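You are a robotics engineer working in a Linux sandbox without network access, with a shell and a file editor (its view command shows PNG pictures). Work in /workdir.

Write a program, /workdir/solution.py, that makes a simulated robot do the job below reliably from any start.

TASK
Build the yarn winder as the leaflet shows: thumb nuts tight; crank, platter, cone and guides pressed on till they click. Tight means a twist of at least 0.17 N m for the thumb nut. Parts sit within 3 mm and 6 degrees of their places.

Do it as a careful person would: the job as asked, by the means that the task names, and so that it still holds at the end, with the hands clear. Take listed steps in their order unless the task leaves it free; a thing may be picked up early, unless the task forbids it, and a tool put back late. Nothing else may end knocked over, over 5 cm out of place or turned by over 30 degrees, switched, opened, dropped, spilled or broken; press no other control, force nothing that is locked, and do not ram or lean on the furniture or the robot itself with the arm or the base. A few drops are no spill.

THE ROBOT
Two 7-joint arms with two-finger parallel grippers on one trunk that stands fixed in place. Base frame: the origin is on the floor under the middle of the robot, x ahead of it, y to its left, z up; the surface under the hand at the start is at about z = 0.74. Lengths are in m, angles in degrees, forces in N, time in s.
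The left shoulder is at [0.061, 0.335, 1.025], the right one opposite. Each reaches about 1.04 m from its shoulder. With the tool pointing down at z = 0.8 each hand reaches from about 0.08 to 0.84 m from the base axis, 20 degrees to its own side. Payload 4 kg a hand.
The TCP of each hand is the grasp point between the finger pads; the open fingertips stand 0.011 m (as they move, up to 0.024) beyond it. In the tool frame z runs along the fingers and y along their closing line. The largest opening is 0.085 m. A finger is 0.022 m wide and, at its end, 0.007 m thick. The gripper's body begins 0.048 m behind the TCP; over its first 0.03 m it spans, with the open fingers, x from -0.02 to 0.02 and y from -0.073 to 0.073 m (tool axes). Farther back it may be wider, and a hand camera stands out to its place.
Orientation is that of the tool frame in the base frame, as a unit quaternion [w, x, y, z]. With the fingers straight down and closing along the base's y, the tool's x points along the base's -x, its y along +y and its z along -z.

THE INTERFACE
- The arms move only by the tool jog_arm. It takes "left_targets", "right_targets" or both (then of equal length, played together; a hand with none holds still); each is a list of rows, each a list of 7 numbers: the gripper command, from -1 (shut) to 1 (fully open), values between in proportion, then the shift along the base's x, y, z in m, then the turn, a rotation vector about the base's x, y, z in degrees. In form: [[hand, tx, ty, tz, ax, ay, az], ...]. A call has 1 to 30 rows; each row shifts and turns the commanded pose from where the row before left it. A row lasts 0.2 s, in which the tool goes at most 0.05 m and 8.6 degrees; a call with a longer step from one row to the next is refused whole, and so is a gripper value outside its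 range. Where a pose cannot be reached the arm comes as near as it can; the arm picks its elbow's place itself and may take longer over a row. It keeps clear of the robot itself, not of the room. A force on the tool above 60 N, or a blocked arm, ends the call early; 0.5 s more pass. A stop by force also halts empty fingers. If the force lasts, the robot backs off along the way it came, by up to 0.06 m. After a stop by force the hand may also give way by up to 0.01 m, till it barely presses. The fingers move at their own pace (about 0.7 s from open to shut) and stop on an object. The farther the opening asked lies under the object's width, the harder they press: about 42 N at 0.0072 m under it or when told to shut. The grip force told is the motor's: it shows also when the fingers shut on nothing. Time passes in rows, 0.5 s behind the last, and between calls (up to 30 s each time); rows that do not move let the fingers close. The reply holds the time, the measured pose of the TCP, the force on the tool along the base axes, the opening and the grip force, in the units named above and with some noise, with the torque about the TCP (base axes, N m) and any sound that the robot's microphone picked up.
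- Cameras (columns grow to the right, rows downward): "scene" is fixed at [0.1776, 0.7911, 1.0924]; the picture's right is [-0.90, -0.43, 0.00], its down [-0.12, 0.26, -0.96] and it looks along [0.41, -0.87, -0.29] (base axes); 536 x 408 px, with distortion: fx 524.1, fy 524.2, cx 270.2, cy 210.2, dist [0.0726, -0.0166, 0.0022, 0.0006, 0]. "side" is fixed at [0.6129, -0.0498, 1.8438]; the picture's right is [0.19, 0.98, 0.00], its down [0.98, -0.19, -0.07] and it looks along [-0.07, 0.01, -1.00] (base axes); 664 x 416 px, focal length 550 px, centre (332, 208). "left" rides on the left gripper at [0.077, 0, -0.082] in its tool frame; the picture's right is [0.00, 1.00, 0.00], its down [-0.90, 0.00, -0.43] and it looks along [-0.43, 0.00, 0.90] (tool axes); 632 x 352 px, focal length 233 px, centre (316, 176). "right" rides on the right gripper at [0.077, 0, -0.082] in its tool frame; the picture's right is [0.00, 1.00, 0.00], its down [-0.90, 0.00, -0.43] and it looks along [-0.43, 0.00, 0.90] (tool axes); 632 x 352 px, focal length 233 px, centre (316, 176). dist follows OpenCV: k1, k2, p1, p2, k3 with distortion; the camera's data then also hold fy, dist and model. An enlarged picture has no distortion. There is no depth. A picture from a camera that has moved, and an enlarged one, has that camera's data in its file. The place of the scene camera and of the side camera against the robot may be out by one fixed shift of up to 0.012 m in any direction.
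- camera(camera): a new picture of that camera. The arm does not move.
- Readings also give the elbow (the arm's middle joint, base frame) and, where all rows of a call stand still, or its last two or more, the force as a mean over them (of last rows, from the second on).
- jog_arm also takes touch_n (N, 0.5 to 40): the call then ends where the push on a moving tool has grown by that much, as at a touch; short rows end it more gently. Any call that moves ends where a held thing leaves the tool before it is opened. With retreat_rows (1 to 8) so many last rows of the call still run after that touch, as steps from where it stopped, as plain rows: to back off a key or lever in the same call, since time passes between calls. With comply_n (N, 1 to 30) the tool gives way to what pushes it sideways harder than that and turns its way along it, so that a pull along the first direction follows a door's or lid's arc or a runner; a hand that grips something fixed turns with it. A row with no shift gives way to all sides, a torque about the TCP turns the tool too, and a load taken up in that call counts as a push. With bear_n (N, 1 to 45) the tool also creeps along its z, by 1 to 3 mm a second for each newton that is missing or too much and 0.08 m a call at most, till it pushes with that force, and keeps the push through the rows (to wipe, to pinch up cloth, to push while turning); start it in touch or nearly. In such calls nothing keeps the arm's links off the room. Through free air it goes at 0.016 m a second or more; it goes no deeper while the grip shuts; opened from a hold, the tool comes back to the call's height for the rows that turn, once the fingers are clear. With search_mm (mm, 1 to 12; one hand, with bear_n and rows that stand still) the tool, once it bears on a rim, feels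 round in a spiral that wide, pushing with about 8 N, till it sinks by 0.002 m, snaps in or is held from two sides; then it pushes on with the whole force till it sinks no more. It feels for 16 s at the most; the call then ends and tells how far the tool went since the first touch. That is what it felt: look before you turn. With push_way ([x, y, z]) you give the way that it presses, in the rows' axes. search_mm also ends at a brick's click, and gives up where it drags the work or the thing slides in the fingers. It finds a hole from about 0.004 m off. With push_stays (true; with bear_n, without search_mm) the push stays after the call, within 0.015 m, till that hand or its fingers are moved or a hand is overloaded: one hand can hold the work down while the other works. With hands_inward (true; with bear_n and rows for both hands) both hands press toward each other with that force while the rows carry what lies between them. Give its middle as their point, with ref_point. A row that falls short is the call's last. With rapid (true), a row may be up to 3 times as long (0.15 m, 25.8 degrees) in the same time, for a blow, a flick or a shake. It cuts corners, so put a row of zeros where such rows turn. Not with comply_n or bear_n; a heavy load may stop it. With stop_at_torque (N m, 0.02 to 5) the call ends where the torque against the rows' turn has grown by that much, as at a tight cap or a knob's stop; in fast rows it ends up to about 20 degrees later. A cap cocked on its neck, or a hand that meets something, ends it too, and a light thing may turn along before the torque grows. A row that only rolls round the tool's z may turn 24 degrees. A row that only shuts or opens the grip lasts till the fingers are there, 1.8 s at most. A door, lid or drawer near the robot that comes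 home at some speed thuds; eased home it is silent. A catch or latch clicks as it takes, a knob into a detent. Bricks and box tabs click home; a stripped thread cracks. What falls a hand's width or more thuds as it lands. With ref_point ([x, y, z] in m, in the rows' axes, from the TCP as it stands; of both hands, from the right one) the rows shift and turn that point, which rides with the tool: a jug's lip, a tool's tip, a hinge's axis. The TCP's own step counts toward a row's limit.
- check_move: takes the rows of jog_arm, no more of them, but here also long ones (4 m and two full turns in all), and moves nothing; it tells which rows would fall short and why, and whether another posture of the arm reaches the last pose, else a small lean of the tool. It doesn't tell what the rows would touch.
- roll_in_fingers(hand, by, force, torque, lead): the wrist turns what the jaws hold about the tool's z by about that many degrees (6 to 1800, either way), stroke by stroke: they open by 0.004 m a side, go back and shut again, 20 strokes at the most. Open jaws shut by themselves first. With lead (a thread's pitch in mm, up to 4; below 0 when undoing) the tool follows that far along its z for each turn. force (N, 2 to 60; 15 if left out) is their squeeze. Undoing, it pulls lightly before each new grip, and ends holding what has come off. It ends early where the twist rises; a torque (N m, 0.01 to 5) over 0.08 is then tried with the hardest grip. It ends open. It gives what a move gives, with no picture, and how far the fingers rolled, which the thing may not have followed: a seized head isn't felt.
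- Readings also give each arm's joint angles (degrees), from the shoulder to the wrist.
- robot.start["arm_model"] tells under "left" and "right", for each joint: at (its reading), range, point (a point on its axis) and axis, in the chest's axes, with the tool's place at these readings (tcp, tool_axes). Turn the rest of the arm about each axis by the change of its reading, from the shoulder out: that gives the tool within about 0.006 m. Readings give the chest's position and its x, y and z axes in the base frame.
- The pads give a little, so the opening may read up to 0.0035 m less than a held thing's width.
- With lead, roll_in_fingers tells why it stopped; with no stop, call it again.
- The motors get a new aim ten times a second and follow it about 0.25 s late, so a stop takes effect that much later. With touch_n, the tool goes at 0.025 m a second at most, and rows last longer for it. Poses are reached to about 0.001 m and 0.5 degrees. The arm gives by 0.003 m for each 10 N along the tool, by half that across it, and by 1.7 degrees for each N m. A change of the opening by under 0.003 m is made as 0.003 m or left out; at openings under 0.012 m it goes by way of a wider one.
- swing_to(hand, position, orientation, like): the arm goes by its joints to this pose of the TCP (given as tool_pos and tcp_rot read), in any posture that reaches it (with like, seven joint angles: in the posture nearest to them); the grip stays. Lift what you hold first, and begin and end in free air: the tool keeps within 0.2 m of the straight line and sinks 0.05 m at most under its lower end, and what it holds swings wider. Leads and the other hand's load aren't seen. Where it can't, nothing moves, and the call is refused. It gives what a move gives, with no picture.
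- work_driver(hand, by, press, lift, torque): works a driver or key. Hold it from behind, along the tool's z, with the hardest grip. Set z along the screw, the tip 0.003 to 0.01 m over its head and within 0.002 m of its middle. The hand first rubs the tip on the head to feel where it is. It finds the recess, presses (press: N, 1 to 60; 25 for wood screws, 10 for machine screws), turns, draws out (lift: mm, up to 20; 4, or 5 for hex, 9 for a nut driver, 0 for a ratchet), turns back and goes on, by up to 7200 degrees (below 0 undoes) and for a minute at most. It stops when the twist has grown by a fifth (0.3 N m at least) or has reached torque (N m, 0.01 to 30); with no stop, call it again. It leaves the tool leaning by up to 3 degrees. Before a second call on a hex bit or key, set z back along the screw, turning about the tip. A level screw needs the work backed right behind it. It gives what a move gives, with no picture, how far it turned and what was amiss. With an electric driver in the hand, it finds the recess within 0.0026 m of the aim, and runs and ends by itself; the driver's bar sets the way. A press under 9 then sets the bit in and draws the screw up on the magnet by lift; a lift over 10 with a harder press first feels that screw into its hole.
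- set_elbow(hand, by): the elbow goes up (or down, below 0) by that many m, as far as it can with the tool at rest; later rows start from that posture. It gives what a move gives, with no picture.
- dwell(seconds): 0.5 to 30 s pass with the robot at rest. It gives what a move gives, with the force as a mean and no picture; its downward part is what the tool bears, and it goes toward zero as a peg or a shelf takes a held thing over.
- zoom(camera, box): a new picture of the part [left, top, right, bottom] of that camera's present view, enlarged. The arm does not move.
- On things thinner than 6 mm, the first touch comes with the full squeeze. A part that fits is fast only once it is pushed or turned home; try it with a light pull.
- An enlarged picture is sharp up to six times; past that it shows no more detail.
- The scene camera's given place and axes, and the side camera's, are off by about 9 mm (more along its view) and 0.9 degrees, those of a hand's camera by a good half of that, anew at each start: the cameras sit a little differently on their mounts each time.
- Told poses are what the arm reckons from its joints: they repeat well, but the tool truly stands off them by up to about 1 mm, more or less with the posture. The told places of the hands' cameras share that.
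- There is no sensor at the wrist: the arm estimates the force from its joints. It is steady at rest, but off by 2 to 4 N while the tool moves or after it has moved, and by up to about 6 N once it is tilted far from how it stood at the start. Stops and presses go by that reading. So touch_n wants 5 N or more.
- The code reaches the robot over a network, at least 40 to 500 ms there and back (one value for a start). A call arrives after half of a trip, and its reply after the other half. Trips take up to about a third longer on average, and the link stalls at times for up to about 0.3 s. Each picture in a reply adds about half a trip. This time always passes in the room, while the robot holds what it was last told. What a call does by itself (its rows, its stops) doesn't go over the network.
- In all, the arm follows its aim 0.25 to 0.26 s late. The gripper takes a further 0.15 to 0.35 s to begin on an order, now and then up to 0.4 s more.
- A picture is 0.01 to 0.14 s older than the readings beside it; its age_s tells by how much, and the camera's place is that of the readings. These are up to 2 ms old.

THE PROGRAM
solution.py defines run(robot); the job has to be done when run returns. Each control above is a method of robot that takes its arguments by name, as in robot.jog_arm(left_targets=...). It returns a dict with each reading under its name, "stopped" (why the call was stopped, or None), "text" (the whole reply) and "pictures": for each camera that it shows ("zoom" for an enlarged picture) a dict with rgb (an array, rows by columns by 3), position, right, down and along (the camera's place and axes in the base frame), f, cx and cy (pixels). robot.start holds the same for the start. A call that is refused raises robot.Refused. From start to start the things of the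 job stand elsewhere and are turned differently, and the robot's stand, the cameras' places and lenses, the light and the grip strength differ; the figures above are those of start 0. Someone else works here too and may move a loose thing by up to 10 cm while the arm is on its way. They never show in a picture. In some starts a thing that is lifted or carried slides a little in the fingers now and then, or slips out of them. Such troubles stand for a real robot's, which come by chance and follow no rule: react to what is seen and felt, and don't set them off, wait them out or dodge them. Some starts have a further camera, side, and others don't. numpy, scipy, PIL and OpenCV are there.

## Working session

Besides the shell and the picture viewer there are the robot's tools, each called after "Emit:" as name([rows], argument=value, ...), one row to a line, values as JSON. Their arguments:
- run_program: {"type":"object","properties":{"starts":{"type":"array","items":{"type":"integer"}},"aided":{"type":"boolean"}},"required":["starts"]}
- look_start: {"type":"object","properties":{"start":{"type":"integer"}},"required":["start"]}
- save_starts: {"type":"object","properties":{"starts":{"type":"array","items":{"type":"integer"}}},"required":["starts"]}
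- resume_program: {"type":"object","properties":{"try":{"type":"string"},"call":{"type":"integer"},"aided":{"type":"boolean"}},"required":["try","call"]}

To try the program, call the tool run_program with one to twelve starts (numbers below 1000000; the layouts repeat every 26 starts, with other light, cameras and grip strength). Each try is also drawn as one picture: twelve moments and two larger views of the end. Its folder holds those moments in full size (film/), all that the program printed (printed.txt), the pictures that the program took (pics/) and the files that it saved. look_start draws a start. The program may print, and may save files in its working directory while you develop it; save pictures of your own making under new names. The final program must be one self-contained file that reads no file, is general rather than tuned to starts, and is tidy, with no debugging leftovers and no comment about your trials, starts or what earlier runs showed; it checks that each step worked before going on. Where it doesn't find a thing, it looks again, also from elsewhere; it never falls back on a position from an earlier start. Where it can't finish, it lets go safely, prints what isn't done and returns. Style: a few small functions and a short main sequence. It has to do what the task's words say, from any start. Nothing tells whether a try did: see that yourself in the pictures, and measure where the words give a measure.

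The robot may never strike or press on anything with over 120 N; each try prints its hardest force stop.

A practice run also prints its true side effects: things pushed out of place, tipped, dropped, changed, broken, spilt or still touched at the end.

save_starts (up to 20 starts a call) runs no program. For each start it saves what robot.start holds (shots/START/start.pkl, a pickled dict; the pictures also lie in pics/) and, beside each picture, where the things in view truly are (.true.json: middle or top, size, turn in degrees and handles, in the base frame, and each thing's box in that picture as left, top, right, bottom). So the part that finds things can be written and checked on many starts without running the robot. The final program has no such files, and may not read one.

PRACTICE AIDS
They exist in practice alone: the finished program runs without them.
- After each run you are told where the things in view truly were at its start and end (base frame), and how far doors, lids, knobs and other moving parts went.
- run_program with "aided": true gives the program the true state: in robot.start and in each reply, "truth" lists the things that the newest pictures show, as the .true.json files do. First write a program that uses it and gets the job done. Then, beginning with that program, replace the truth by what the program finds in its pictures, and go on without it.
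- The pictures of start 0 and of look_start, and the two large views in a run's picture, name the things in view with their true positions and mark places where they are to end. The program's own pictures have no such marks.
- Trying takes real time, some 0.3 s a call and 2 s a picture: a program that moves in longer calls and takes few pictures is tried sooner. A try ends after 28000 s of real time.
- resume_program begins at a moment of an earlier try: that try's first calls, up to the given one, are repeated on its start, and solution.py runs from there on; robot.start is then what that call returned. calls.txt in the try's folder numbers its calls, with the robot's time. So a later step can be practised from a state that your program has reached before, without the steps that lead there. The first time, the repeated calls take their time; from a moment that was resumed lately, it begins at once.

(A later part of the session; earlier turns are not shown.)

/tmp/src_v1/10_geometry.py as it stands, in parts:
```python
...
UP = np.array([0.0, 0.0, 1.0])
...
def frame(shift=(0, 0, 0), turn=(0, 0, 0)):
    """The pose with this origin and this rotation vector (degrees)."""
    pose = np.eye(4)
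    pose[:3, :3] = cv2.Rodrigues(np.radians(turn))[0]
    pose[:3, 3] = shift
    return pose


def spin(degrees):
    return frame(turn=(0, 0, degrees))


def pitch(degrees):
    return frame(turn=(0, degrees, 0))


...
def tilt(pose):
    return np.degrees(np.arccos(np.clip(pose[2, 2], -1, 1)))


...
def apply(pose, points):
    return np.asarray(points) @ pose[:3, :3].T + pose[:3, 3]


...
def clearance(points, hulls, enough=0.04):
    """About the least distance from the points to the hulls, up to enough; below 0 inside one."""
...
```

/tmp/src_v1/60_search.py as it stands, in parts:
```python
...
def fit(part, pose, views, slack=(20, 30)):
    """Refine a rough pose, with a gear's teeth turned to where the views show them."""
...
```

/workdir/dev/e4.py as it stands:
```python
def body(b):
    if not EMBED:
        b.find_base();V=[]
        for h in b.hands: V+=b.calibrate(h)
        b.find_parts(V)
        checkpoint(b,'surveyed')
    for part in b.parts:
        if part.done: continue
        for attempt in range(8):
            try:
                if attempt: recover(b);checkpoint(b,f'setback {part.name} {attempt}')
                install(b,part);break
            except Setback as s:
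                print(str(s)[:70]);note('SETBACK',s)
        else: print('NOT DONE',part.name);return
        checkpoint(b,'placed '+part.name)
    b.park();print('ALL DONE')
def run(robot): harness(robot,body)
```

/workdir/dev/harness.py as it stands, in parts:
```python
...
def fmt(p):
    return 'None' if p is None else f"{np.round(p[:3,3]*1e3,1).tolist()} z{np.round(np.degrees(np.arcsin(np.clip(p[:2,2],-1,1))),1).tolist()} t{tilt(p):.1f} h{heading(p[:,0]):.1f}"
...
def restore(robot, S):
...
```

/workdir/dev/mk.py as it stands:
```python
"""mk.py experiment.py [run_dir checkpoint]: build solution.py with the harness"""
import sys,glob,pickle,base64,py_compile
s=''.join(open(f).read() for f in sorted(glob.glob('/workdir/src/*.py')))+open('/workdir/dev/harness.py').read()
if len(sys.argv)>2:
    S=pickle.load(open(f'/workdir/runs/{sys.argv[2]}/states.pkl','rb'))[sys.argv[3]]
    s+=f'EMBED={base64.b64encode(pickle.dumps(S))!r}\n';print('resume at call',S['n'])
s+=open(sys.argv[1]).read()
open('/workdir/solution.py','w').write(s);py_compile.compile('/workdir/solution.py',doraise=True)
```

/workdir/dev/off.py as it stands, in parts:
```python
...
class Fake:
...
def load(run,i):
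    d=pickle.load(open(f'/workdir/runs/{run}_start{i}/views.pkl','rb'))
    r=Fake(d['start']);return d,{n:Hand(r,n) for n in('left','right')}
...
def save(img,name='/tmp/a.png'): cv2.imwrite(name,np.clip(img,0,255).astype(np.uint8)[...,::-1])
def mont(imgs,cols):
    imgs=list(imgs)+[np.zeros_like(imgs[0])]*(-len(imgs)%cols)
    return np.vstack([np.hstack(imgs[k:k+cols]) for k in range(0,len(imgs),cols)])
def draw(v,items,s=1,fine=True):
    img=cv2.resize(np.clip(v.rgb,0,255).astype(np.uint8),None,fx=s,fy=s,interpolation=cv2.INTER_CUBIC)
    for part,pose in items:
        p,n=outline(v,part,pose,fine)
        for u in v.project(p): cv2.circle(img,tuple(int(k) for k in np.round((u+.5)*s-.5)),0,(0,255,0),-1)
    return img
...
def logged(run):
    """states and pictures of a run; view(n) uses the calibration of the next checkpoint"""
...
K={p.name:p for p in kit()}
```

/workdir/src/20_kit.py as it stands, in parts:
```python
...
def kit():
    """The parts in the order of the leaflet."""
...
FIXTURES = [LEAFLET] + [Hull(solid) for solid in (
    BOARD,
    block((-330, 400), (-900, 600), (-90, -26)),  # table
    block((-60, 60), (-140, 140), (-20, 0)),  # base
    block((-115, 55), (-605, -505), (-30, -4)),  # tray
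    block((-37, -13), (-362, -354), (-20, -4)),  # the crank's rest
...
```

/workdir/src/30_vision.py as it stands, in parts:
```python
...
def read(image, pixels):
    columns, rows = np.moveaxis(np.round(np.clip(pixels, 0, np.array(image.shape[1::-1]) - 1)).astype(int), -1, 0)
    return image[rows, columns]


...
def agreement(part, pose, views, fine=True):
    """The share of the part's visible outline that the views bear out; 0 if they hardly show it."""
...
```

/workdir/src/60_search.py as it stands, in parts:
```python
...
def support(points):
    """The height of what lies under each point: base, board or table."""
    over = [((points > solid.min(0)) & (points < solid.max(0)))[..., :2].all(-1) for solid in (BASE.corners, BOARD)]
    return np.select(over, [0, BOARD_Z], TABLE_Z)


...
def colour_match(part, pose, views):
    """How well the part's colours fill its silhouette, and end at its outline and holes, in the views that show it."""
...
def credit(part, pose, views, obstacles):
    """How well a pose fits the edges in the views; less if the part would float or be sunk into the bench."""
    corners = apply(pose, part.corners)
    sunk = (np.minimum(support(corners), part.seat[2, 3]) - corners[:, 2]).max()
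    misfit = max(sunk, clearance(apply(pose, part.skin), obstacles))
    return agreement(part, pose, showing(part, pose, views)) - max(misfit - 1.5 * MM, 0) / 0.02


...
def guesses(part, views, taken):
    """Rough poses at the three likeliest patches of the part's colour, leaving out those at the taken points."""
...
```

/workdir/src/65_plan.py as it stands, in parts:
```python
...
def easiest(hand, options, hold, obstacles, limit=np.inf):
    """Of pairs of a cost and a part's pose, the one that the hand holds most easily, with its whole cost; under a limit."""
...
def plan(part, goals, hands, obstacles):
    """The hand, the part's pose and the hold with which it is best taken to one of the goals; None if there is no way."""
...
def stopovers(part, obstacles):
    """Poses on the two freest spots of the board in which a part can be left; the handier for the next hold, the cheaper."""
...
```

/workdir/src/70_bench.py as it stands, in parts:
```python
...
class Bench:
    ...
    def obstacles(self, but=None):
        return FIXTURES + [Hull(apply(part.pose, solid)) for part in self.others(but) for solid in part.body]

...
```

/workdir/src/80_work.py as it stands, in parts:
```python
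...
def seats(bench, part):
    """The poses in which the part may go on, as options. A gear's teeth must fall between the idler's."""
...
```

```bash
cd /workdir; python3 dev/mk.py dev/e4.py; ls runs | tail -20; ls dev; cat > dev/chain.py <<'EOF'
exec(open('/workdir/dev/off.py').read())
S=pickle.load(open('/workdir/runs/015_start5/states.pkl','rb'))
rng=np.random.default_rng(int(sys.argv[1]) if len(sys.argv)>1 else 0)
names=[p.name for p in kit()]
def chain(b,part):
    goals=seats(b,part);steps=[]
    for _ in range(4):
        obs=b.obstacles(but=part)
        d=plan(part,goals,b.hands,obs)
        if d: steps.append(f'direct {d[0].name[0]} w{d[2].width} c{d[2].cost:.1f}');return steps,True
        st=stopovers(part,obs);w=plan(part,st,b.hands,obs)
        if w is None: return steps+['NONE'],False
        g=easiest(w[0],st,w[2],obs)[1];part.pose=g
        steps.append(f'stop {w[0].name[0]} w{w[2].width} c{w[2].cost:.1f} -> t{tilt(g):.0f}')
    return steps,False
for i,name in enumerate(names):
    if name in('right thumb nut','near yarn guide'): continue
    st=S['surveyed'] if i==0 else S['placed '+names[i-1]]
    for rest in K[name].stands+[pitch(180)]*(name in('idler gear','left thumb nut','platter','small gear')):
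        for trial in range(3):
            b=restore(Fake(None),st);part=b.parts[i]
            for _ in range(100):
                xy=np.array([rng.uniform(-0.22,0.17),rng.uniform(-0.45,0.45),0.0]);z=float(support(xy))
                turn=spin(rng.uniform(0,360))@rest
                pose=frame(xy+(z-apply(turn,part.corners)[:,2].min())*UP)@turn
                c=clearance(apply(pose,part.skin)+0.002*UP,b.obstacles(but=part))
                if c>0 and z<0: break
            part.pose=pose;t=time.time();steps,ok=chain(b,part)
            print('ok ' if ok else 'BAD',name,fmt(pose),steps,f'{time.time()-t:.0f}s',flush=True)
EOF
OMP_NUM_THREADS=1 timeout 560 python3 dev/chain.py 0
```

```text
008_start9
009_start1
009_start3
010_start1
010_start3
010_start5
011_start1
011_start12
011_start3
012_start3
013_start3
014_start3
015_start0
015_start1
015_start10
015_start2
015_start4
015_start5
016_start1
017_start1
base.py
build.sh
cal0.pkl
cal0.py
col.py
collect.py
dims.py
e1.py
e2.py
e3.py
e4.py
e5.py
fit0.py
geo.py
geo2.py
geo3.py
grip0.py
harness.py
kin.py
mk.py
mont.py
off.py
pics.py
tplan.py
tr.py
tsearch.py
ok  idler gear [28.4, -207.2, -16.0] z[0.0, 0.0] t0.0 h14.8 ['direct r w21 c0.8'] 1s
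ok  idler gear [-213.6, 281.9, -26.0] z[0.0, 0.0] t0.0 h-31.4 ['direct l w21 c1.3'] 1s
ok  idler gear [16.6, 206.5, -16.0] z[0.0, 0.0] t0.0 h-164.3 ['direct l w21 c0.8'] 1s
BAD idler gear [144.7, 284.3, 7.3] z[89.0, 1.0] t90.0 h1.0 ['NONE'] 3s
ok  idler gear [114.4, -419.8, 7.3] z[-7.3, -82.7] t90.0 h-97.3 ['direct r w21 c2.4'] 2s
ok  idler gear [-151.5, 326.9, -2.7] z[-75.1, -14.9] t90.0 h-165.1 ['direct l w21 c3.8'] 3s
BAD idler gear [-103.1, -69.6, 3.9] z[0.0, 0.0] t180.0 h-169.8 ['NONE'] 15s
BAD idler gear [-171.5, 153.6, -6.1] z[-0.0, -0.0] t180.0 h53.0 ['NONE'] 13s
BAD idler gear [162.5, 167.0, 3.9] z[-0.0, -0.0] t180.0 h54.2 ['NONE'] 11s
ok  small gear [-30.5, 350.5, -16.0] z[0.0, 0.0] t0.0 h-23.7 ['direct l w14 c0.0'] 1s
ok  small gear [-80.5, 64.4, -16.0] z[0.0, 0.0] t0.0 h115.9 ['direct l w14 c0.0'] 1s
ok  small gear [-187.2, 299.4, -26.0] z[0.0, 0.0] t0.0 h-76.6 ['direct l w14 c0.0'] 1s
ok  small gear [-88.9, -314.7, 6.4] z[-64.8, 17.0] t108.0 h-17.9 ['direct r w14 c1.8'] 3s
BAD small gear [90.6, -242.4, 6.4] z[64.3, 17.8] t108.0 h-161.3 ['NONE'] 7s
ok  small gear [6.3, -181.2, 6.4] z[-26.6, -57.0] t108.0 h61.9 ['direct r w14 c1.8'] 4s
BAD small gear [-142.2, 397.9, 24.0] z[-0.0, 0.0] t180.0 h-48.6 ['NONE'] 3s
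BAD small gear [-178.9, 116.2, 24.0] z[0.0, -0.0] t180.0 h153.8 ['NONE'] 6s
BAD small gear [-48.3, 409.1, 34.0] z[-0.0, 0.0] t180.0 h-0.0 ['NONE'] 4s
ok  large gear [-58.3, 211.0, -16.0] z[0.0, 0.0] t0.0 h-104.0 ['direct l w14 c0.0'] 1s
ok  large gear [143.5, -346.6, -16.0] z[0.0, 0.0] t0.0 h-97.6 ['direct r w14 c0.0'] 1s
ok  large gear [141.7, 421.1, -16.0] z[0.0, 0.0] t0.0 h5.3 ['direct l w14 c0.0'] 1s
ok  large gear [-162.0, 425.4, 10.2] z[36.8, -29.7] t129.0 h140.4 ['direct l w14 c1.5'] 4s
ok  large gear [-204.2, 208.8, 10.2] z[-35.8, -30.8] t129.0 h41.2 ['direct l w14 c1.8'] 3s
ok  large gear [-208.9, 197.3, 10.2] z[50.6, 4.5] t129.0 h-174.2 ['direct l w14 c2.4'] 5s
BAD gear plate [-194.2, 307.2, -26.0] z[0.0, 0.0] t0.0 h24.0 ['NONE'] 5s
BAD gear plate [-59.0, 286.3, -16.0] z[0.0, 0.0] t0.0 h-134.5 ['NONE'] 5s
BAD gear plate [11.6, 313.5, -16.0] z[0.0, 0.0] t0.0 h52.4 ['NONE'] 5s
ok  left thumb nut [-61.5, 369.0, -16.0] z[0.0, 0.0] t0.0 h15.5 ['direct l w24.5 c0.8'] 2s
ok  left thumb nut [-216.1, -121.5, -26.0] z[0.0, 0.0] t0.0 h28.3 ['direct l w24.5 c0.8'] 3s
ok  left thumb nut [34.5, -203.5, -16.0] z[0.0, 0.0] t0.0 h-107.0 ['direct r w24.5 c0.8'] 5s
ok  left thumb nut [148.1, -335.9, -3.8] z[41.3, -48.7] t90.0 h-48.7 ['direct r w24.5 c4.3'] 4s
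ok  left thumb nut [-196.8, -107.3, -13.8] z[-64.7, 25.3] t90.0 h154.7 ['direct r w24.5 c3.2'] 6s
ok  left thumb nut [-29.3, 428.8, -3.8] z[9.2, -80.8] t90.0 h-80.8 ['direct l w24.5 c3.0'] 5s
BAD left thumb nut [-99.5, -207.1, -2.0] z[0.0, -0.0] t180.0 h130.7 ['NONE'] 22s
BAD left thumb nut [123.7, 9.6, -2.0] z[-0.0, 0.0] t180.0 h-56.1 ['NONE'] 35s
BAD left thumb nut [168.0, -165.7, -2.0] z[0.0, 0.0] t180.0 h-114.2 ['NONE'] 20s
ok  crank [123.2, 281.1, -3.7] z[60.4, -29.6] t90.0 h-119.6 ['direct l w19.2 c3.0'] 9s
ok  crank [153.8, 383.1, -3.7] z[89.4, -0.6] t90.0 h-90.6 ['direct l w67 c2.2'] 8s
ok  crank [41.3, 193.2, -3.7] z[-60.1, 29.9] t90.0 h60.1 ['direct l w67 c1.4'] 8s
ok  crank [-65.7, 369.2, -3.7] z[-22.1, 67.9] t90.0 h-157.9 ['direct l w67 c1.0'] 9s
ok  crank [5.6, -275.3, -3.7] z[-9.4, 80.6] t90.0 h-170.6 ['direct r w67 c1.4'] 8s
ok  crank [-15.9, -370.0, -3.7] z[-6.5, -83.5] t90.0 h-6.5 ['direct r w67 c0.8'] 7s
ok  platter [2.8, -444.2, -26.0] z[0.0, 0.0] t0.0 h-81.8 ['direct r w18 c0.3'] 2s
ok  platter [-146.9, 155.3, -26.0] z[0.0, 0.0] t0.0 h70.2 ['direct l w18 c0.3'] 2s
ok  platter [-191.8, -0.0, -26.0] z[0.0, 0.0] t0.0 h-92.1 ['direct l w18 c0.3'] 2s
BAD platter [-150.9, -100.7, 8.6] z[35.5, 14.0] t141.0 h-157.4 ['NONE'] 14s
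ok  platter [63.1, -371.0, 18.6] z[-29.8, 22.7] t141.0 h-37.8 ['direct r w60.5 c2.8'] 6s
BAD platter [120.7, -24.9, 18.6] z[32.5, -19.2] t141.0 h148.5 ['NONE'] 21s
BAD platter [-191.3, -386.7, 12.0] z[0.0, -0.0] t180.0 h132.8 ['NONE'] 6s
BAD platter [42.8, -163.8, 22.0] z[-0.0, -0.0] t180.0 h75.9 ['NONE'] 39s
BAD platter [-183.8, 70.9, 12.0] z[0.0, 0.0] t180.0 h-109.0 ['NONE'] 19s
ok  winding cone [95.2, -10.0, 3.7] z[85.5, -4.1] t92.0 h175.9 ['direct r w36 c2.6'] 7s
ok  winding cone [-32.3, 282.2, 3.7] z[-52.9, -37.0] t92.0 h37.0 ['direct l w32 c0.6'] 1s
ok  winding cone [167.7, 253.1, 3.7] z[-84.4, 5.2] t92.0 h-5.2 ['direct l w32 c1.8'] 2s
ok  winding cone [-55.2, 339.8, -16.0] z[0.0, 0.0] t0.0 h31.3 ['direct l w32 c0.0'] 1s
ok  winding cone [56.3, 260.2, -16.0] z[0.0, 0.0] t0.0 h-72.3 ['direct l w32 c0.0'] 1s
ok  winding cone [-94.3, 267.0, -16.0] z[0.0, 0.0] t0.0 h81.1 ['direct l w32 c0.0'] 1s
ok  far yarn guide [-78.7, -74.3, -11.9] z[-74.9, -14.9] t87.5 h-165.1 ['direct l w16 c0.9'] 1s
ok  far yarn guide [70.3, 316.7, -11.9] z[39.9, 50.0] t87.5 h50.0 ['direct l w16 c1.6'] 1s
ok  far yarn guide [54.5, 289.0, -11.9] z[83.0, -6.5] t87.5 h-6.5 ['direct l w16 c1.8'] 1s
```

Emit:
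run_program(starts=[0,1,2,4])

```text
start 0: the program ran to its end; ended at 1277 s after 435 calls; force stops 0; side effects: none; picture: runs/018_start0/film.png
truly, at the start (base frame, m): large gear middle [0.488, -0.279, 0.775], turned 167.0 degrees; idler gear middle [0.793, 0.264, 0.755], turned 179.0 degrees; small gear middle [0.548, 0.372, 0.775], turned 164.0 degrees; gear plate middle [0.723, -0.048, 0.765], turned -90.0 degrees; thumb nut middle [0.711, 0.239, 0.757], turned -179.0 degrees; yarn guide middle [0.683, 0.335, 0.803], turned -90.0 degrees; thumb nut middle [0.656, -0.459, 0.757], turned 46.0 degrees; yarn guide middle [0.683, -0.415, 0.803], turned -90.0 degrees; crank middle [0.51, -0.383, 0.761], turned -105.0 degrees; platter middle [0.454, -0.017, 0.762], turned 41.0 degrees; winding cone middle [0.72, -0.229, 0.768], turned -159.0 degrees; winder base middle [0.588, -0.04, 0.779], turned -90.0 degrees; yarn winder board middle [0.623, -0.04, 0.753], turned -90.0 degrees; pink tray middle [0.558, -0.595, 0.751], turned 0.0 degrees; yarn winder leaflet middle [0.88, -0.06, 0.873], turned -89.0 degrees
truly, at the end (base frame, m): large gear middle [0.589, -0.101, 0.793], turned -163.0 degrees; idler gear middle [0.589, -0.043, 0.778], turned -167.0 degrees; small gear middle [0.589, -0.003, 0.793], turned 120.0 degrees; gear plate middle [0.59, -0.059, 0.792], turned -90.0 degrees; thumb nut middle [0.589, 0.038, 0.802], turned 124.0 degrees; yarn guide middle [0.625, 0.082, 0.807], turned -116.0 degrees; thumb nut middle [0.589, -0.154, 0.802], turned 55.0 degrees; yarn guide middle [0.553, 0.082, 0.807], turned -29.0 degrees; crank middle [0.589, -0.122, 0.831], turned -91.0 degrees; platter middle [0.589, -0.003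, 0.825], turned 161.0 degrees; winding cone middle [0.589, -0.003, 0.871], turned 170.0 degrees; pink tray middle [0.558, -0.595, 0.751], turned 0.0 degrees; pincushion middle [0.328, -0.8, 0.757], turned -90.0 degrees
ALL DONE

start 1: the program ran to its end; ended at 1294 s after 440 calls; force stops 0; side effects: none; picture: runs/018_start1/film.png
truly, at the start (base frame, m): large gear middle [0.498, -0.298, 0.775], turned 48.0 degrees; idler gear middle [0.725, 0.109, 0.76], turned 112.0 degrees; small gear middle [0.507, 0.109, 0.775], turned -102.0 degrees; gear plate middle [0.723, -0.098, 0.765], turned -90.0 degrees; thumb nut middle [0.603, 0.174, 0.757], turned 166.0 degrees; yarn guide middle [0.683, 0.285, 0.803], turned -90.0 degrees; thumb nut middle [0.644, -0.42, 0.757], turned -155.0 degrees; yarn guide middle [0.683, -0.465, 0.803], turned -90.0 degrees; crank middle [0.562, -0.389, 0.761], turned -174.0 degrees; platter middle [0.458, 0.008, 0.759], turned 156.0 degrees; winding cone middle [0.715, -0.27, 0.768], turned 67.0 degrees; winder base middle [0.588, -0.09, 0.779], turned -90.0 degrees; yarn winder board middle [0.623, -0.09, 0.753], turned -90.0 degrees
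truly, at the end (base frame, m): large gear middle [0.587, -0.151, 0.793], turned 61.0 degrees; idler gear middle [0.588, -0.093, 0.778], turned 90.0 degrees; small gear middle [0.588, -0.053, 0.793], turned -119.0 degrees; gear plate middle [0.587, -0.109, 0.792], turned -90.0 degrees; thumb nut middle [0.588, -0.012, 0.802], turned 124.0 degrees; yarn guide middle [0.624, 0.031, 0.807], turned -115.0 degrees; thumb nut middle [0.587, -0.204, 0.802], turned -141.0 degrees; yarn guide middle [0.552, 0.032, 0.807], turned -28.0 degrees; crank middle [0.587, -0.172, 0.831], turned -90.0 degrees; platter middle [0.588, -0.053, 0.825], turned 180.0 degrees; winding cone middle [0.588, -0.053, 0.871], turned -90.0 degrees; pink tray middle [0.558, -0.645, 0.751], turned 0.0 degrees
the fingers did not close on the platter
ALL DONE

start 2: the program ran to its end; ended at 465 s after 208 calls; force stops 0; side effects: none; picture: runs/018_start2/film.png
truly, at the start (base frame, m): large gear middle [0.573, -0.094, 0.775], turned 19.0 degrees; idler gear middle [0.597, 0.405, 0.76], turned 17.0 degrees; small gear middle [0.486, 0.358, 0.775], turned 179.0 degrees; gear plate middle [0.723, 0.102, 0.765], turned -90.0 degrees; thumb nut middle [0.767, 0.399, 0.757], turned 165.0 degrees; yarn guide middle [0.683, 0.485, 0.803], turned -90.0 degrees; thumb nut middle [0.653, -0.159, 0.757], turned 6.0 degrees; yarn guide middle [0.683, -0.265, 0.803], turned -90.0 degrees; crank middle [0.46, -0.163, 0.757], turned 100.0 degrees; platter middle [0.508, 0.443, 0.769], turned -115.0 degrees; winding cone middle [0.738, -0.099, 0.768], turned 66.0 degrees; winder base middle [0.588, 0.11, 0.779], turned -90.0 degrees; pink tray middle [0.558, -0.445, 0.751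], turned 0.0 degrees; yarn winder board middle [0.623, 0.11, 0.753], turned -90.0 degrees
truly, at the end (base frame, m): large gear middle [0.573, -0.094, 0.775], turned 19.0 degrees; idler gear middle [0.603, 0.132, 0.78], turned 63.0 degrees; small gear middle [0.486, 0.358, 0.775], turned 179.0 degrees; gear plate middle [0.723, 0.102, 0.765], turned -90.0 degrees; thumb nut middle [0.767, 0.399, 0.757], turned 165.0 degrees; yarn guide middle [0.683, 0.485, 0.803], turned -90.0 degrees; thumb nut middle [0.653, -0.159, 0.757], turned 6.0 degrees; yarn guide middle [0.683, -0.265, 0.803], turned -90.0 degrees; crank middle [0.46, -0.163, 0.757], turned 101.0 degrees; platter middle [0.508, 0.443, 0.769], turned -115.0 degrees; winding cone middle [0.732, -0.097, 0.767], turned 149.0 degrees; yarn winder board middle [0.623, 0.11, 0.753], turned -90.0 degrees; winder base middle [0.588, 0.11, 0.779], turned -90.0 degrees; yarn winder leaflet middle [0.87, 0.11, 0.873], turned -90.0 degrees; pincushion middle [0.328, -0.65, 0.757], turned -90.0 degrees; pink tray middle [0.558, -0.445, 0.751], turned 0.0 degrees
the left arm was stopped: stopped (left hand): the held thing left the
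the fingers did not close on the idler gear
the fingers did not close on the idler gear
the fingers did not close on the idler gear
the fingers did not close on the idler gear
the fingers did not close on the idler gear
the fingers did not close on the idler gear
the fingers did not close on the idler gear
NOT DONE idler gear

start 4: the program ran to its end; ended at 1203 s after 417 calls; force stops 0; side effects: none; picture: runs/018_start4/film.png
truly, at the start (base frame, m): large gear middle [0.516, -0.305, 0.774], turned 123.0 degrees; idler gear middle [0.644, 0.385, 0.76], turned -87.0 degrees; small gear middle [0.599, 0.202, 0.775], turned 31.0 degrees; gear plate middle [0.773, -0.048, 0.765], turned -90.0 degrees; thumb nut middle [0.672, 0.246, 0.757], turned -164.0 degrees; yarn guide middle [0.733, 0.335, 0.803], turned -90.0 degrees; thumb nut middle [0.658, -0.356, 0.757], turned 77.0 degrees; yarn guide middle [0.733, -0.415, 0.803], turned -90.0 degrees; crank middle [0.641, -0.407, 0.761], turned -108.0 degrees; platter middle [0.564, 0.29, 0.769], turned 42.0 degrees; winding cone middle [0.781, -0.227, 0.768], turned 98.0 degrees; winder base middle [0.638, -0.04, 0.779], turned -90.0 degrees; yarn winder board middle [0.673, -0.04, 0.753], turned -90.0 degrees; pink tray middle [0.608, -0.595, 0.751], turned 0.0 degrees
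truly, at the end (base frame, m): large gear middle [0.638, -0.1, 0.793], turned -161.0 degrees; idler gear middle [0.638, -0.043, 0.778], turned -170.0 degrees; small gear middle [0.638, -0.003, 0.793], turned -30.0 degrees; gear plate middle [0.638, -0.057, 0.792], turned -90.0 degrees; thumb nut middle [0.638, 0.038, 0.802], turned 144.0 degrees; yarn guide middle [0.675, 0.082, 0.807], turned -95.0 degrees; thumb nut middle [0.638, -0.154, 0.802], turned 136.0 degrees; yarn guide middle [0.603, 0.082, 0.807], turned -48.0 degrees; crank middle [0.638, -0.122, 0.831], turned -89.0 degrees; platter middle [0.638, -0.003, 0.825], turned 74.0 degrees; winding cone middle [0.638, -0.003, 0.871], turned 67.0 degrees; pink tray middle [0.608, -0.595, 0.751], turned 0.0 degrees; pincushion middle [0.378, -0.8, 0.757], turned -90.0 degrees
ALL DONE
```

```bash
cd /workdir; sed -n '/checkpoint surveyed/,$p' runs/018_start2/log.txt | cut -c1-230 | head -90
```

```text
== checkpoint surveyed 45
46 129s swing_to l  -> [-31.4, 297.3, 149.0] t12.1 h-131.2 F [-0.2, 0.2, -0.9] T [0.02, -0.05, 0.11] o85.3 g0  
47 130s dwell l seconds=0.5 -> [-31.1, 297.9, 148.6] t11.9 h-131.1 F [0.3, 0.0, -0.6] T [0.07, -0.01, 0.11] o85.3 g0  
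48 zoom l
49 136s swing_to l  -> [-28.2, 283.9, 148.8] t11.9 h-32.2 F [-0.5, 0.7, -0.4] T [0.01, -0.1, -0.01] o85.3 g0  
50 137s dwell l seconds=0.5 -> [-28.2, 283.7, 148.7] t12.0 h-32.4 F [-0.5, 0.7, -0.4] T [0.0, -0.1, -0.01] o85.3 g0  
51 zoom l
   # hint idler gear [8.7, 294.6, -16.1] z[-0.0, 0.0] t0.0 h4.3 0.89
   # plan idler gear direct left 21 [-0.0, -0.0, 36.8] z[0.0, 0.0] t180.0 h-90.0 0.82
52 142s swing_to l  -> [8.8, 294.4, 70.8] t0.3 h-72.9 F [-0.8, -0.2, -0.1] T [0.11, -0.06, -0.01] o85.3 g0  
53 143s jog_arm l rows=1 g1.00 [0.0, 0.0, 0.0] [0.0, 0.0, 0.0] -> [8.8, 294.6, 71.1] t0.3 h-72.7 F [-0.8, -0.3, -0.1] T [0.12, -0.06, 0.0] o85.3 g0  
   # confirm [8.7, 294.6, -16.1] z[-0.0, 0.0] t0.0 h107.1
54 zoom l
   # follow idler gear [8.9, 294.4, -16.2] z[-0.0, 0.0] t0.0 h107.1 0.97
55 145s jog_arm l rows=2 g-0.20 [0.0, 0.0, 0.0] [0.0, 0.0, 0.0] -> [8.8, 294.6, 71.1] t0.3 h-72.7 F [-0.9, -0.3, 0.0] T [0.11, -0.06, -0.01] o34.0 g0  
56 146s jog_arm l rows=2 g-0.20 [0.2, -0.2, -20.2] [0.0, -0.0, 0.0] -> [9.1, 294.7, 50.4] t0.3 h-72.7 F [-0.7, 0.4, 0.9] T [-0.13, -0.13, -0.06] o34.0 g0  
57 149s jog_arm l touch_n=8 rows=11 g-0.20 [0.0, -0.0, -30.0] [0.0, 0.0, 0.0] -> [8.9, 294.7, 20.2] t0.3 h-72.7 F [-0.1, 0.7, 0.4] T [-0.16, -0.05, 0.12] o34.0 g0  
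58 151s jog_arm l rows=2 g-1.00 [0.0, 0.0, 0.0] [0.0, 0.0, 0.0] -> [9.0, 294.6, 21.5] t0.3 h-72.7 F [0.0, -0.1, -0.1] T [0.02, -0.13, 0.02] o20.9 g38  
59 153s jog_arm l rows=7 g-1.00 [0.1, 0.2, 50.9] [-0.1, 0.2, 0.1] -> [8.6, 294.6, 72.2] t0.3 h-72.7 F [-0.6, -0.3, -2.0] T [0.02, -0.08, -0.05] o20.9 g38  
60 zoom l
   # gauge [-0.0, 0.1, 37.7] z[-0.2, 0.1] t179.7 h-89.9
   # follow idler gear [-0.4, -0.2, 37.5] z[0.2, 0.4] t179.5 h-89.8 0.87
61 154s jog_arm l rows=2 g-1.00 [-0.4, 0.0, 30.7] [0.0, 0.0, 0.0] -> [8.3, 294.8, 102.3] t0.3 h-72.7 F [-0.6, -0.1, -1.6] T [0.09, -0.02, 0.04] o20.9 g38  
62 157s swing_to l  -> [0.3, -2.2, 101.8] t0.6 h-128.4 F [-0.9, 1.1, -0.2] T [-0.12, -0.02, 0.01] o0.0 g29 stopped (left hand): the held thing left the tool; the commanded pose is now the measured one 
   # SETBACK the left arm was stopped: stopped (left hand): the held thing left the tool; the commanded pose is now the measured one
63 158s jog_arm l rows=3 g-1.00 [-0.1, 0.3, 30.0] [0.0, 0.0, 0.0] -> [0.2, -1.1, 132.3] t0.6 h-128.3 F [-1.0, -0.6, -1.8] T [0.14, -0.23, 0.0] o0.0 g30  
64 160s jog_arm l rows=2 g1.00 [0.0, 0.0, 0.0] [0.0, 0.0, 0.0] -> [0.3, -1.1, 131.9] t0.6 h-128.3 F [-0.8, -0.7, -1.4] T [0.17, -0.2, 0.02] o85.3 g0  
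== checkpoint setback idler gear 1 64
65 162s swing_to l  -> [-92.9, 15.4, 243.7] t12.1 h-115.2 F [0.8, -0.1, -0.9] T [-0.01, 0.11, 0.04] o85.3 g0  
66 164s dwell l seconds=0.5 -> [-92.8, 15.2, 243.9] t12.1 h-115.3 F [0.9, -0.4, -0.2] T [0.04, 0.12, 0.06] o85.3 g0  
67 camera l
68 167s swing_to l  -> [-101.1, 145.7, 243.4] t12.0 h-137.7 F [0.3, -0.2, 0.1] T [-0.02, -0.12, 0.05] o85.3 g0  
69 168s dwell l seconds=0.5 -> [-101.0, 145.4, 243.4] t12.0 h-137.7 F [0.3, -0.2, 0.1] T [-0.02, -0.13, 0.03] o85.3 g0  
70 camera l
71 172s swing_to l  -> [-98.8, 328.7, 243.5] t11.9 h-47.5 F [-0.2, -1.5, -0.1] T [0.18, -0.08, 0.11] o85.3 g0  
72 174s dwell l seconds=0.5 -> [-98.8, 328.5, 243.6] t11.9 h-47.5 F [-0.2, -1.6, -0.1] T [0.17, -0.07, 0.11] o85.3 g0  
73 camera l
74 178s swing_to l  -> [-92.3, 395.1, 243.1] t12.1 h-106.2 F [-0.4, -0.8, 0.9] T [0.14, -0.13, 0.19] o85.3 g0  
75 180s dwell l seconds=0.5 -> [-92.3, 395.1, 243.1] t12.1 h-106.2 F [-0.4, -0.8, 0.9] T [0.14, -0.13, 0.19] o85.3 g0  
76 camera l
77 182s swing_to l  -> [-229.2, 379.1, 309.7] t0.3 h-89.8 F [0.3, 0.5, -1.5] T [0.09, -0.01, 0.02] o85.3 g0  
78 185s swing_to r  -> [-54.9, -377.6, 288.7] t6.0 h-68.2 F [0.4, -1.3, -0.1] T [0.26, 0.04, 0.0] o85.3 g0  
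79 188s swing_to r  -> [-85.8, -25.1, 243.5] t12.0 h-46.9 F [0.7, -2.2, 0.6] T [0.45, -0.05, 0.05] o85.3 g0  
80 189s dwell r seconds=0.5 -> [-85.7, -25.2, 243.5] t12.0 h-46.9 F [0.7, -2.2, 0.5] T [0.44, -0.05, 0.04] o85.3 g0  
81 camera r
82 193s swing_to r  -> [-98.0, -162.9, 242.7] t12.2 h-19.1 F [0.9, 0.3, 0.2] T [0.03, -0.02, 0.14] o85.3 g0  
83 194s dwell r seconds=0.5 -> [-98.1, -163.0, 242.5] t12.2 h-19.1 F [0.9, 0.2, 0.1] T [0.05, -0.02, 0.17] o85.3 g0  
84 camera r
85 198s swing_to r  -> [-95.7, -347.2, 242.9] t12.2 h-105.9 F [1.5, -0.2, 0.4] T [0.31, 0.03, 0.09] o85.3 g0  
86 200s dwell r seconds=0.5 -> [-95.7, -347.2, 242.7] t12.1 h-106.4 F [1.6, -0.2, 0.5] T [0.27, 0.02, -0.03] o85.3 g0  
87 camera r
88 204s swing_to r  -> [-99.4, -412.4, 242.4] t11.9 h-48.1 F [1.2, -0.1, 0.4] T [0.0, 0.12, 0.03] o85.3 g0  
89 205s dwell r seconds=0.5 -> [-99.5, -412.4, 242.6] t11.9 h-48.1 F [1.2, 0.0, 0.4] T [-0.01, 0.12, 0.03] o85.3 g0  
90 camera r
   # hint small gear [-102.1, 248.2, -16.5] z[-0.0, -0.0] t0.0 h-0.5 0.89
   # hint large gear [-14.6, -204.2, -17.0] z[-0.0, -0.0] t0.0 h4.5 0.92
   # hint gear plate [134.9, -7.4, -4.0] z[0.0, -0.0] t0.0 h-0.2 1.0
   # hint left thumb nut [179.1, 289.3, -15.1] z[0.0, 0.0] t0.0 h9.1 0.89
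   # hint right thumb nut [65.4, -269.1, -16.8] z[0.0, -0.0] t0.0 h2.5 1.0
   # hint crank [-146.6, -299.0, -16.3] z[67.7, 12.3] t71.7 h100.9 0.94
   # hint platter [-80.4, 333.0, -14.9] z[-0.0, -0.0] t0.0 h27.8 0.95
   # hint winding cone [125.9, -247.9, 1.8] z[24.8, 65.1] t92.0 h159.0 0.97
   # hint far yarn guide [101.6, 387.1, -25.0] z[-0.0, 0.0] t0.0 h7.2 0.5
   # search far yarn guide None 0.5
   # hint near yarn guide [95.6, -375.6, -17.3] z[0.0, 0.0] t0.0 h-4.2 0.84
   # search near yarn guide [95.7, -376.1, -17.6] z[-0.0, -0.0] t0.0 h-3.8 0.79
   # search idler gear [14.9, 21.7, 13.8] z[35.9, 17.1] t41.0 h14.9 0.65
91 219s swing_to r  -> [-228.0, -599.9, 307.6] t0.3 h-90.0 F [0.2, -1.9, -0.2] T [0.4, -0.13, 0.01] o85.3 g0  
92 221s swing_to l  -> [-82.4, 256.3, 249.3] t6.0 h-124.6 F [0.2, 0.7, 0.2] T [-0.03, 0.0, 0.06] o85.3 g0  
93 222s swing_to l  -> [-14.0, 43.5, 175.8] t11.8 h-158.9 F [0.1, 0.7, 0.3] T [-0.09, -0.03, 0.03] o85.3 g0  
94 224s dwell l seconds=0.5 -> [-13.8, 43.8, 175.8] t11.9 h-158.7 F [0.2, 0.7, 0.4] T [-0.08, 0.0, 0.03] o85.3 g0  
95 zoom l
96 230s swing_to l  -> [-18.2, 30.2, 176.4] t12.2 h-60.1 F [0.7, 1.3, -0.1] T [-0.1, 0.13, -0.08] o85.3 g0  
97 231s dwell l seconds=0.5 -> [-18.1, 30.4, 176.4] t12.2 h-60.1 F [0.7, 1.3, -0.1] T [-0.11, 0.13, -0.07] o85.3 g0  
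98 zoom l
   # hint idler gear [15.1, 21.5, 13.3] z[34.7, 17.4] t40.0 h14.6 0.85
   # search idler gear [15.1, 21.5, 13.3] z[34.7, 17.4] t40.0 h14.6 0.75
   # plan idler gear direct left 21 [-0.0, -0.1, 38.2] z[-0.0, -20.0] t160.0 h-90.0 2.0
99 240s swing_to l  -> [49.5, 47.4, 88.4] t22.7 h-80.3 F [-0.7, -0.4, 0.4] T [0.05, -0.08, 0.15] o85.3 g0  
100 240s jog_arm l rows=1 g1.00 [0.0, 0.0, 0.0] [0.0, 0.0, 0.0] -> [49.4, 47.3, 88.8] t22.7 h-80.3 F [-0.6, -0.4, 0.5] T [0.05, -0.07, 0.17] o85.3 g0  
   # confirm [15.1, 21.5, 13.3] z[34.7, 17.4] t40.0 h99.7
101 zoom l
   # follow idler gear [13.7, 21.2, 13.6] z[41.1, 16.7] t45.9 h99.3 0.98
102 242s jog_arm l rows=2 g-0.20 [0.0, 0.0, 0.0] [0.0, 0.0, 0.0] -> [49.5, 47.3, 88.8] t22.7 h-80.3 F [-0.6, -0.3, 0.5] T [0.03, -0.07, 0.16] o34.0 g0  
103 244s jog_arm l rows=2 g-0.20 [0.1, -6.5, -22.0] [-0.7, 6.2, -2.0] -> [49.7, 40.6, 66.4] t27.9 h-80.7 F [0.0, 0.0, -0.1] T [-0.04, 0.09, 0.0] o34.0 g0  
104 246s jog_arm l touch_n=8 rows=11 g-0.20 [-11.0, -8.7, -26.5] [0.0, 0.0, 0.0] -> [38.4, 31.8, 40.5] t27.9 h-80.9 F [-0.3, -0.4, -0.2] T [0.13, 0.06, 0.05] o34.0 g0  
105 248s jog_arm l rows=2 g-1.00 [0.0, 0.0, 0.0] [0.0, 0.0, 0.0] -> [38.6, 31.9, 40.6] t27.9 h-80.9 F [-0.3, -0.4, -0.2] T [0.13, 0.07, 0.06] o0.0 g29  
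106 250s jog_arm l rows=2 g-0.20 [0.0, 0.0, 0.0] [0.0, 0.0, 0.0] -> [38.6, 31.9, 40.7] t27.9 h-80.9 F [-0.2, -0.4, -0.2] T [0.12, 0.07, 0.06] o34.0 g0  
   # SETBACK the fingers did not close on the idler gear
107 251s jog_arm l rows=4 g-0.20 [10.8, 8.4, 27.1] [-0.2, 0.0, -0.2] -> [49.8, 40.2, 67.9] t27.9 h-80.7 F [-1.1, -0.5, -0.8] T [-0.05, -0.07, 0.1] o34.0 g0  
```

View /workdir/runs/018_start2/film.png

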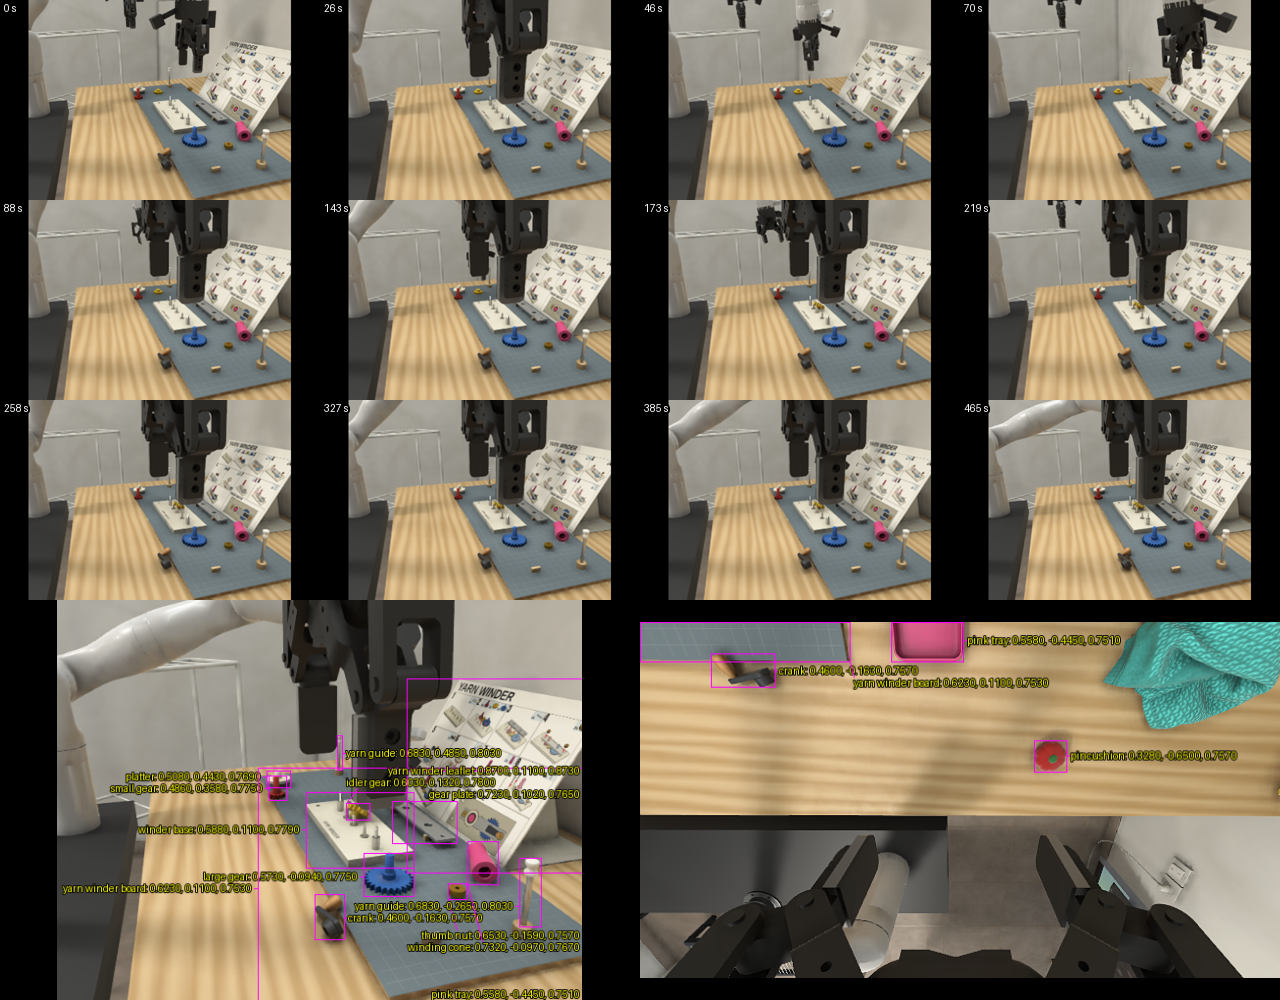

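```bash
cd /workdir; cat > /tmp/v.py <<'EOF'
exec(open('/workdir/dev/off.py').read())
S,P,view=logged('018_start2')
V=[view(n) for n in (95,98,101)]
part=K['idler gear']
p=S['setback idler gear 2']['P'][0][0];print(fmt(p))
save(mont([cv2.resize(v.picture['rgb'],None,fx=1,fy=1) for v in V]+[draw(v,[(part,p)]) for v in V],3))
obs=FIXTURES
for flip in (0,1):
    q=p@frame((0,0,0.01*flip))@pitch(180*flip)
    r=fit(part,q,V[:2],False)
    print(flip,fmt(r),agreement(part,r,V[:2]),agreement(part,r,V[2:]),credit(part,r,V[:2],obs),colour_match(part,r,V[:2]))
for g in guesses(part,V[:2],[]):
    r=fit(part,g,V[:2],tilt(g)<1);print(fmt(g),'->',fmt(r),round(agreement(part,r,V[:2]),2),round(credit(part,r,V[:2],obs),2),round(colour_match(part,r,V[:2]),2))
EOF
OMP_NUM_THREADS=1 python3 /tmp/v.py; grep -n "hint\|search\|follow" runs/018_start2/log.txt | tail -30
```

```text
[13.7, 21.2, 13.6] z[41.1, 16.7] t45.9 h99.3
0 [15.1, 21.5, 13.3] z[34.7, 17.4] t40.0 h99.7 0.85594404 0.86928105 0.8481095208582528 0.7987867
1 [20.8, 24.5, 21.0] z[-34.6, -17.4] t140.0 h-80.3 0.9056066 0.89830506 0.9012196848279428 0.79499495
[21.8, 23.3, 24.8] z[-48.4, -19.5] t125.0 h24.0 -> [20.8, 24.5, 21.1] z[-35.0, -17.5] t139.7 h14.5 0.9 0.9 0.8
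[21.3, 24.2, 24.8] z[-41.5, -28.8] t125.0 h36.0 -> [21.2, 24.8, 21.5] z[-36.2, -20.0] t137.0 h48.2 0.7 0.69 0.81
[12.5, 19.4, 16.5] z[40.2, 16.7] t45.0 h24.0 -> [15.1, 21.5, 13.3] z[34.7, 17.4] t40.0 h14.6 0.85 0.85 0.78
[13.0, 18.5, 16.5] z[34.9, 24.6] t45.0 h36.0 -> [15.1, 21.5, 13.3] z[34.7, 17.5] t40.0 h47.7 0.85 0.85 0.8
[19.9, 22.7, 6.0] z[-15.0, 0.0] t15.0 h180.0 -> [17.7, 21.3, 1.7] z[-11.3, -0.6] t11.3 h174.2 0.33 0.26 0.71
[19.1, 23.2, 22.2] z[-16.1, -11.6] t160.0 h36.0 -> [18.0, 22.9, 16.6] z[-15.0, -11.8] t160.7 h45.1 0.45 0.25 0.73
[16.3, 21.5, 6.0] z[10.5, 10.5] t15.0 h45.0 -> [15.7, 20.9, 5.6] z[12.0, 9.4] t15.3 h45.2 0.45 0.45 0.73
[15.8, 23.0, 6.0] z[15.0, 0.0] t15.0 h0.0 -> [15.6, 21.1, 5.0] z[11.8, 7.3] t13.9 h-7.5 0.45 0.45 0.72
[16.1, 20.9, 22.2] z[13.2, 14.7] t160.0 h-132.0 -> [16.0, 20.5, 13.7] z[12.4, 10.5] t163.7 h-135.0 0.34 0.0 0.72
[16.5, 24.4, 6.0] z[10.5, -10.5] t15.0 h-45.0 -> [16.1, 21.3, 3.9] z[8.4, 0.5] t8.5 h-56.5 0.36 0.36 0.72
[18.1, 22.8, 19.9] z[0.0, 0.0] t180.0 h180.0 -> [17.2, 22.1, 14.1] z[-8.0, -3.8] t171.1 h172.5 0.42 0.15 0.7
[16.7, 21.5, 14.0] z[0.0, 0.0] t0.0 h0.0 -> [16.8, 21.7, 3.4] z[0.0, -0.0] t0.0 h-7.3 0.34 0.34 0.71
[18.0, 24.0, 0.0] z[0.0, 0.0] t0.0 h0.0 -> [17.0, 21.6, 2.9] z[0.0, 0.0] t0.0 h-6.0 0.37 0.37 0.7
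[22.2, 24.6, 23.3] z[-54.0, -36.0] t90.0 h-144.0 -> [21.1, 24.6, 22.8] z[-54.3, -35.7] t90.1 h-53.9 0.26 0.26 0.59
[10.2, 14.7, 37.3] z[54.0, 36.0] t90.0 h36.0 -> [10.5, 16.3, 32.5] z[53.4, 36.6] t90.5 h168.1 0.29 0.29 0.61
[16.8, 20.2, 33.9] z[0.0, 0.0] t180.0 h180.0 -> [17.1, 22.0, 13.9] z[-7.2, -3.4] t172.1 h172.5 0.41 0.13 0.7
115:   # hint right thumb nut [65.4, -269.1, -16.8] z[0.0, -0.0] t0.0 h2.5 1.0
116:   # hint crank [-146.6, -299.0, -16.3] z[67.7, 12.3] t71.7 h100.9 0.94
117:   # hint platter [-80.4, 333.0, -14.9] z[-0.0, -0.0] t0.0 h27.8 0.95
118:   # hint winding cone [125.9, -247.9, 1.8] z[24.8, 65.1] t92.0 h159.0 0.97
119:   # hint far yarn guide [101.6, 387.1, -25.0] z[-0.0, 0.0] t0.0 h7.2 0.5
120:   # search far yarn guide None 0.5
121:   # hint near yarn guide [95.6, -375.6, -17.3] z[0.0, 0.0] t0.0 h-4.2 0.84
122:   # search near yarn guide [95.7, -376.1, -17.6] z[-0.0, -0.0] t0.0 h-3.8 0.79
123:   # search idler gear [14.9, 21.7, 13.8] z[35.9, 17.1] t41.0 h14.9 0.65
132:   # hint idler gear [15.1, 21.5, 13.3] z[34.7, 17.4] t40.0 h14.6 0.85
133:   # search idler gear [15.1, 21.5, 13.3] z[34.7, 17.4] t40.0 h14.6 0.75
139:   # follow idler gear [13.7, 21.2, 13.6] z[41.1, 16.7] t45.9 h99.3 0.98
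156:   # hint idler gear [15.1, 21.5, 14.0] z[34.8, 17.5] t40.1 h99.7 0.86
157:   # search idler gear [15.1, 21.5, 14.0] z[34.8, 17.5] t40.1 h99.7 0.76
163:   # follow idler gear [13.5, 21.1, 13.6] z[41.3, 16.5] t45.9 h99.2 0.98
180:   # hint idler gear [15.1, 21.8, 13.6] z[34.7, 17.5] t40.1 h99.7 0.85
181:   # search idler gear [15.1, 21.8, 13.6] z[34.7, 17.5] t40.1 h99.7 0.75
187:   # follow idler gear [13.6, 21.3, 13.6] z[41.0, 16.8] t45.9 h99.4 0.98
204:   # hint idler gear [15.0, 21.6, 13.4] z[34.7, 17.4] t40.0 h99.7 0.83
205:   # search idler gear [15.0, 21.6, 13.4] z[34.7, 17.4] t40.0 h99.7 0.73
211:   # follow idler gear [13.9, 21.3, 13.5] z[41.0, 16.7] t45.7 h99.3 0.98
228:   # hint idler gear [15.0, 21.6, 13.6] z[34.7, 17.4] t40.0 h99.7 0.85
229:   # search idler gear [15.0, 21.6, 13.6] z[34.7, 17.4] t40.0 h99.7 0.75
235:   # follow idler gear [13.8, 21.2, 13.6] z[41.1, 16.8] t45.9 h99.4 0.99
252:   # hint idler gear [15.1, 21.5, 13.5] z[34.7, 17.3] t40.0 h99.6 0.85
253:   # search idler gear [15.1, 21.5, 13.5] z[34.7, 17.3] t40.0 h99.6 0.75
259:   # follow idler gear [13.8, 21.6, 13.5] z[41.2, 16.4] t45.8 h99.1 0.98
276:   # hint idler gear [15.1, 21.8, 13.9] z[34.8, 17.3] t40.1 h99.6 0.86
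277:   # search idler gear [15.1, 21.8, 13.9] z[34.8, 17.3] t40.1 h99.6 0.76
283:   # follow idler gear [13.6, 21.5, 13.5] z[41.3, 16.4] t45.8 h99.1 0.98
```

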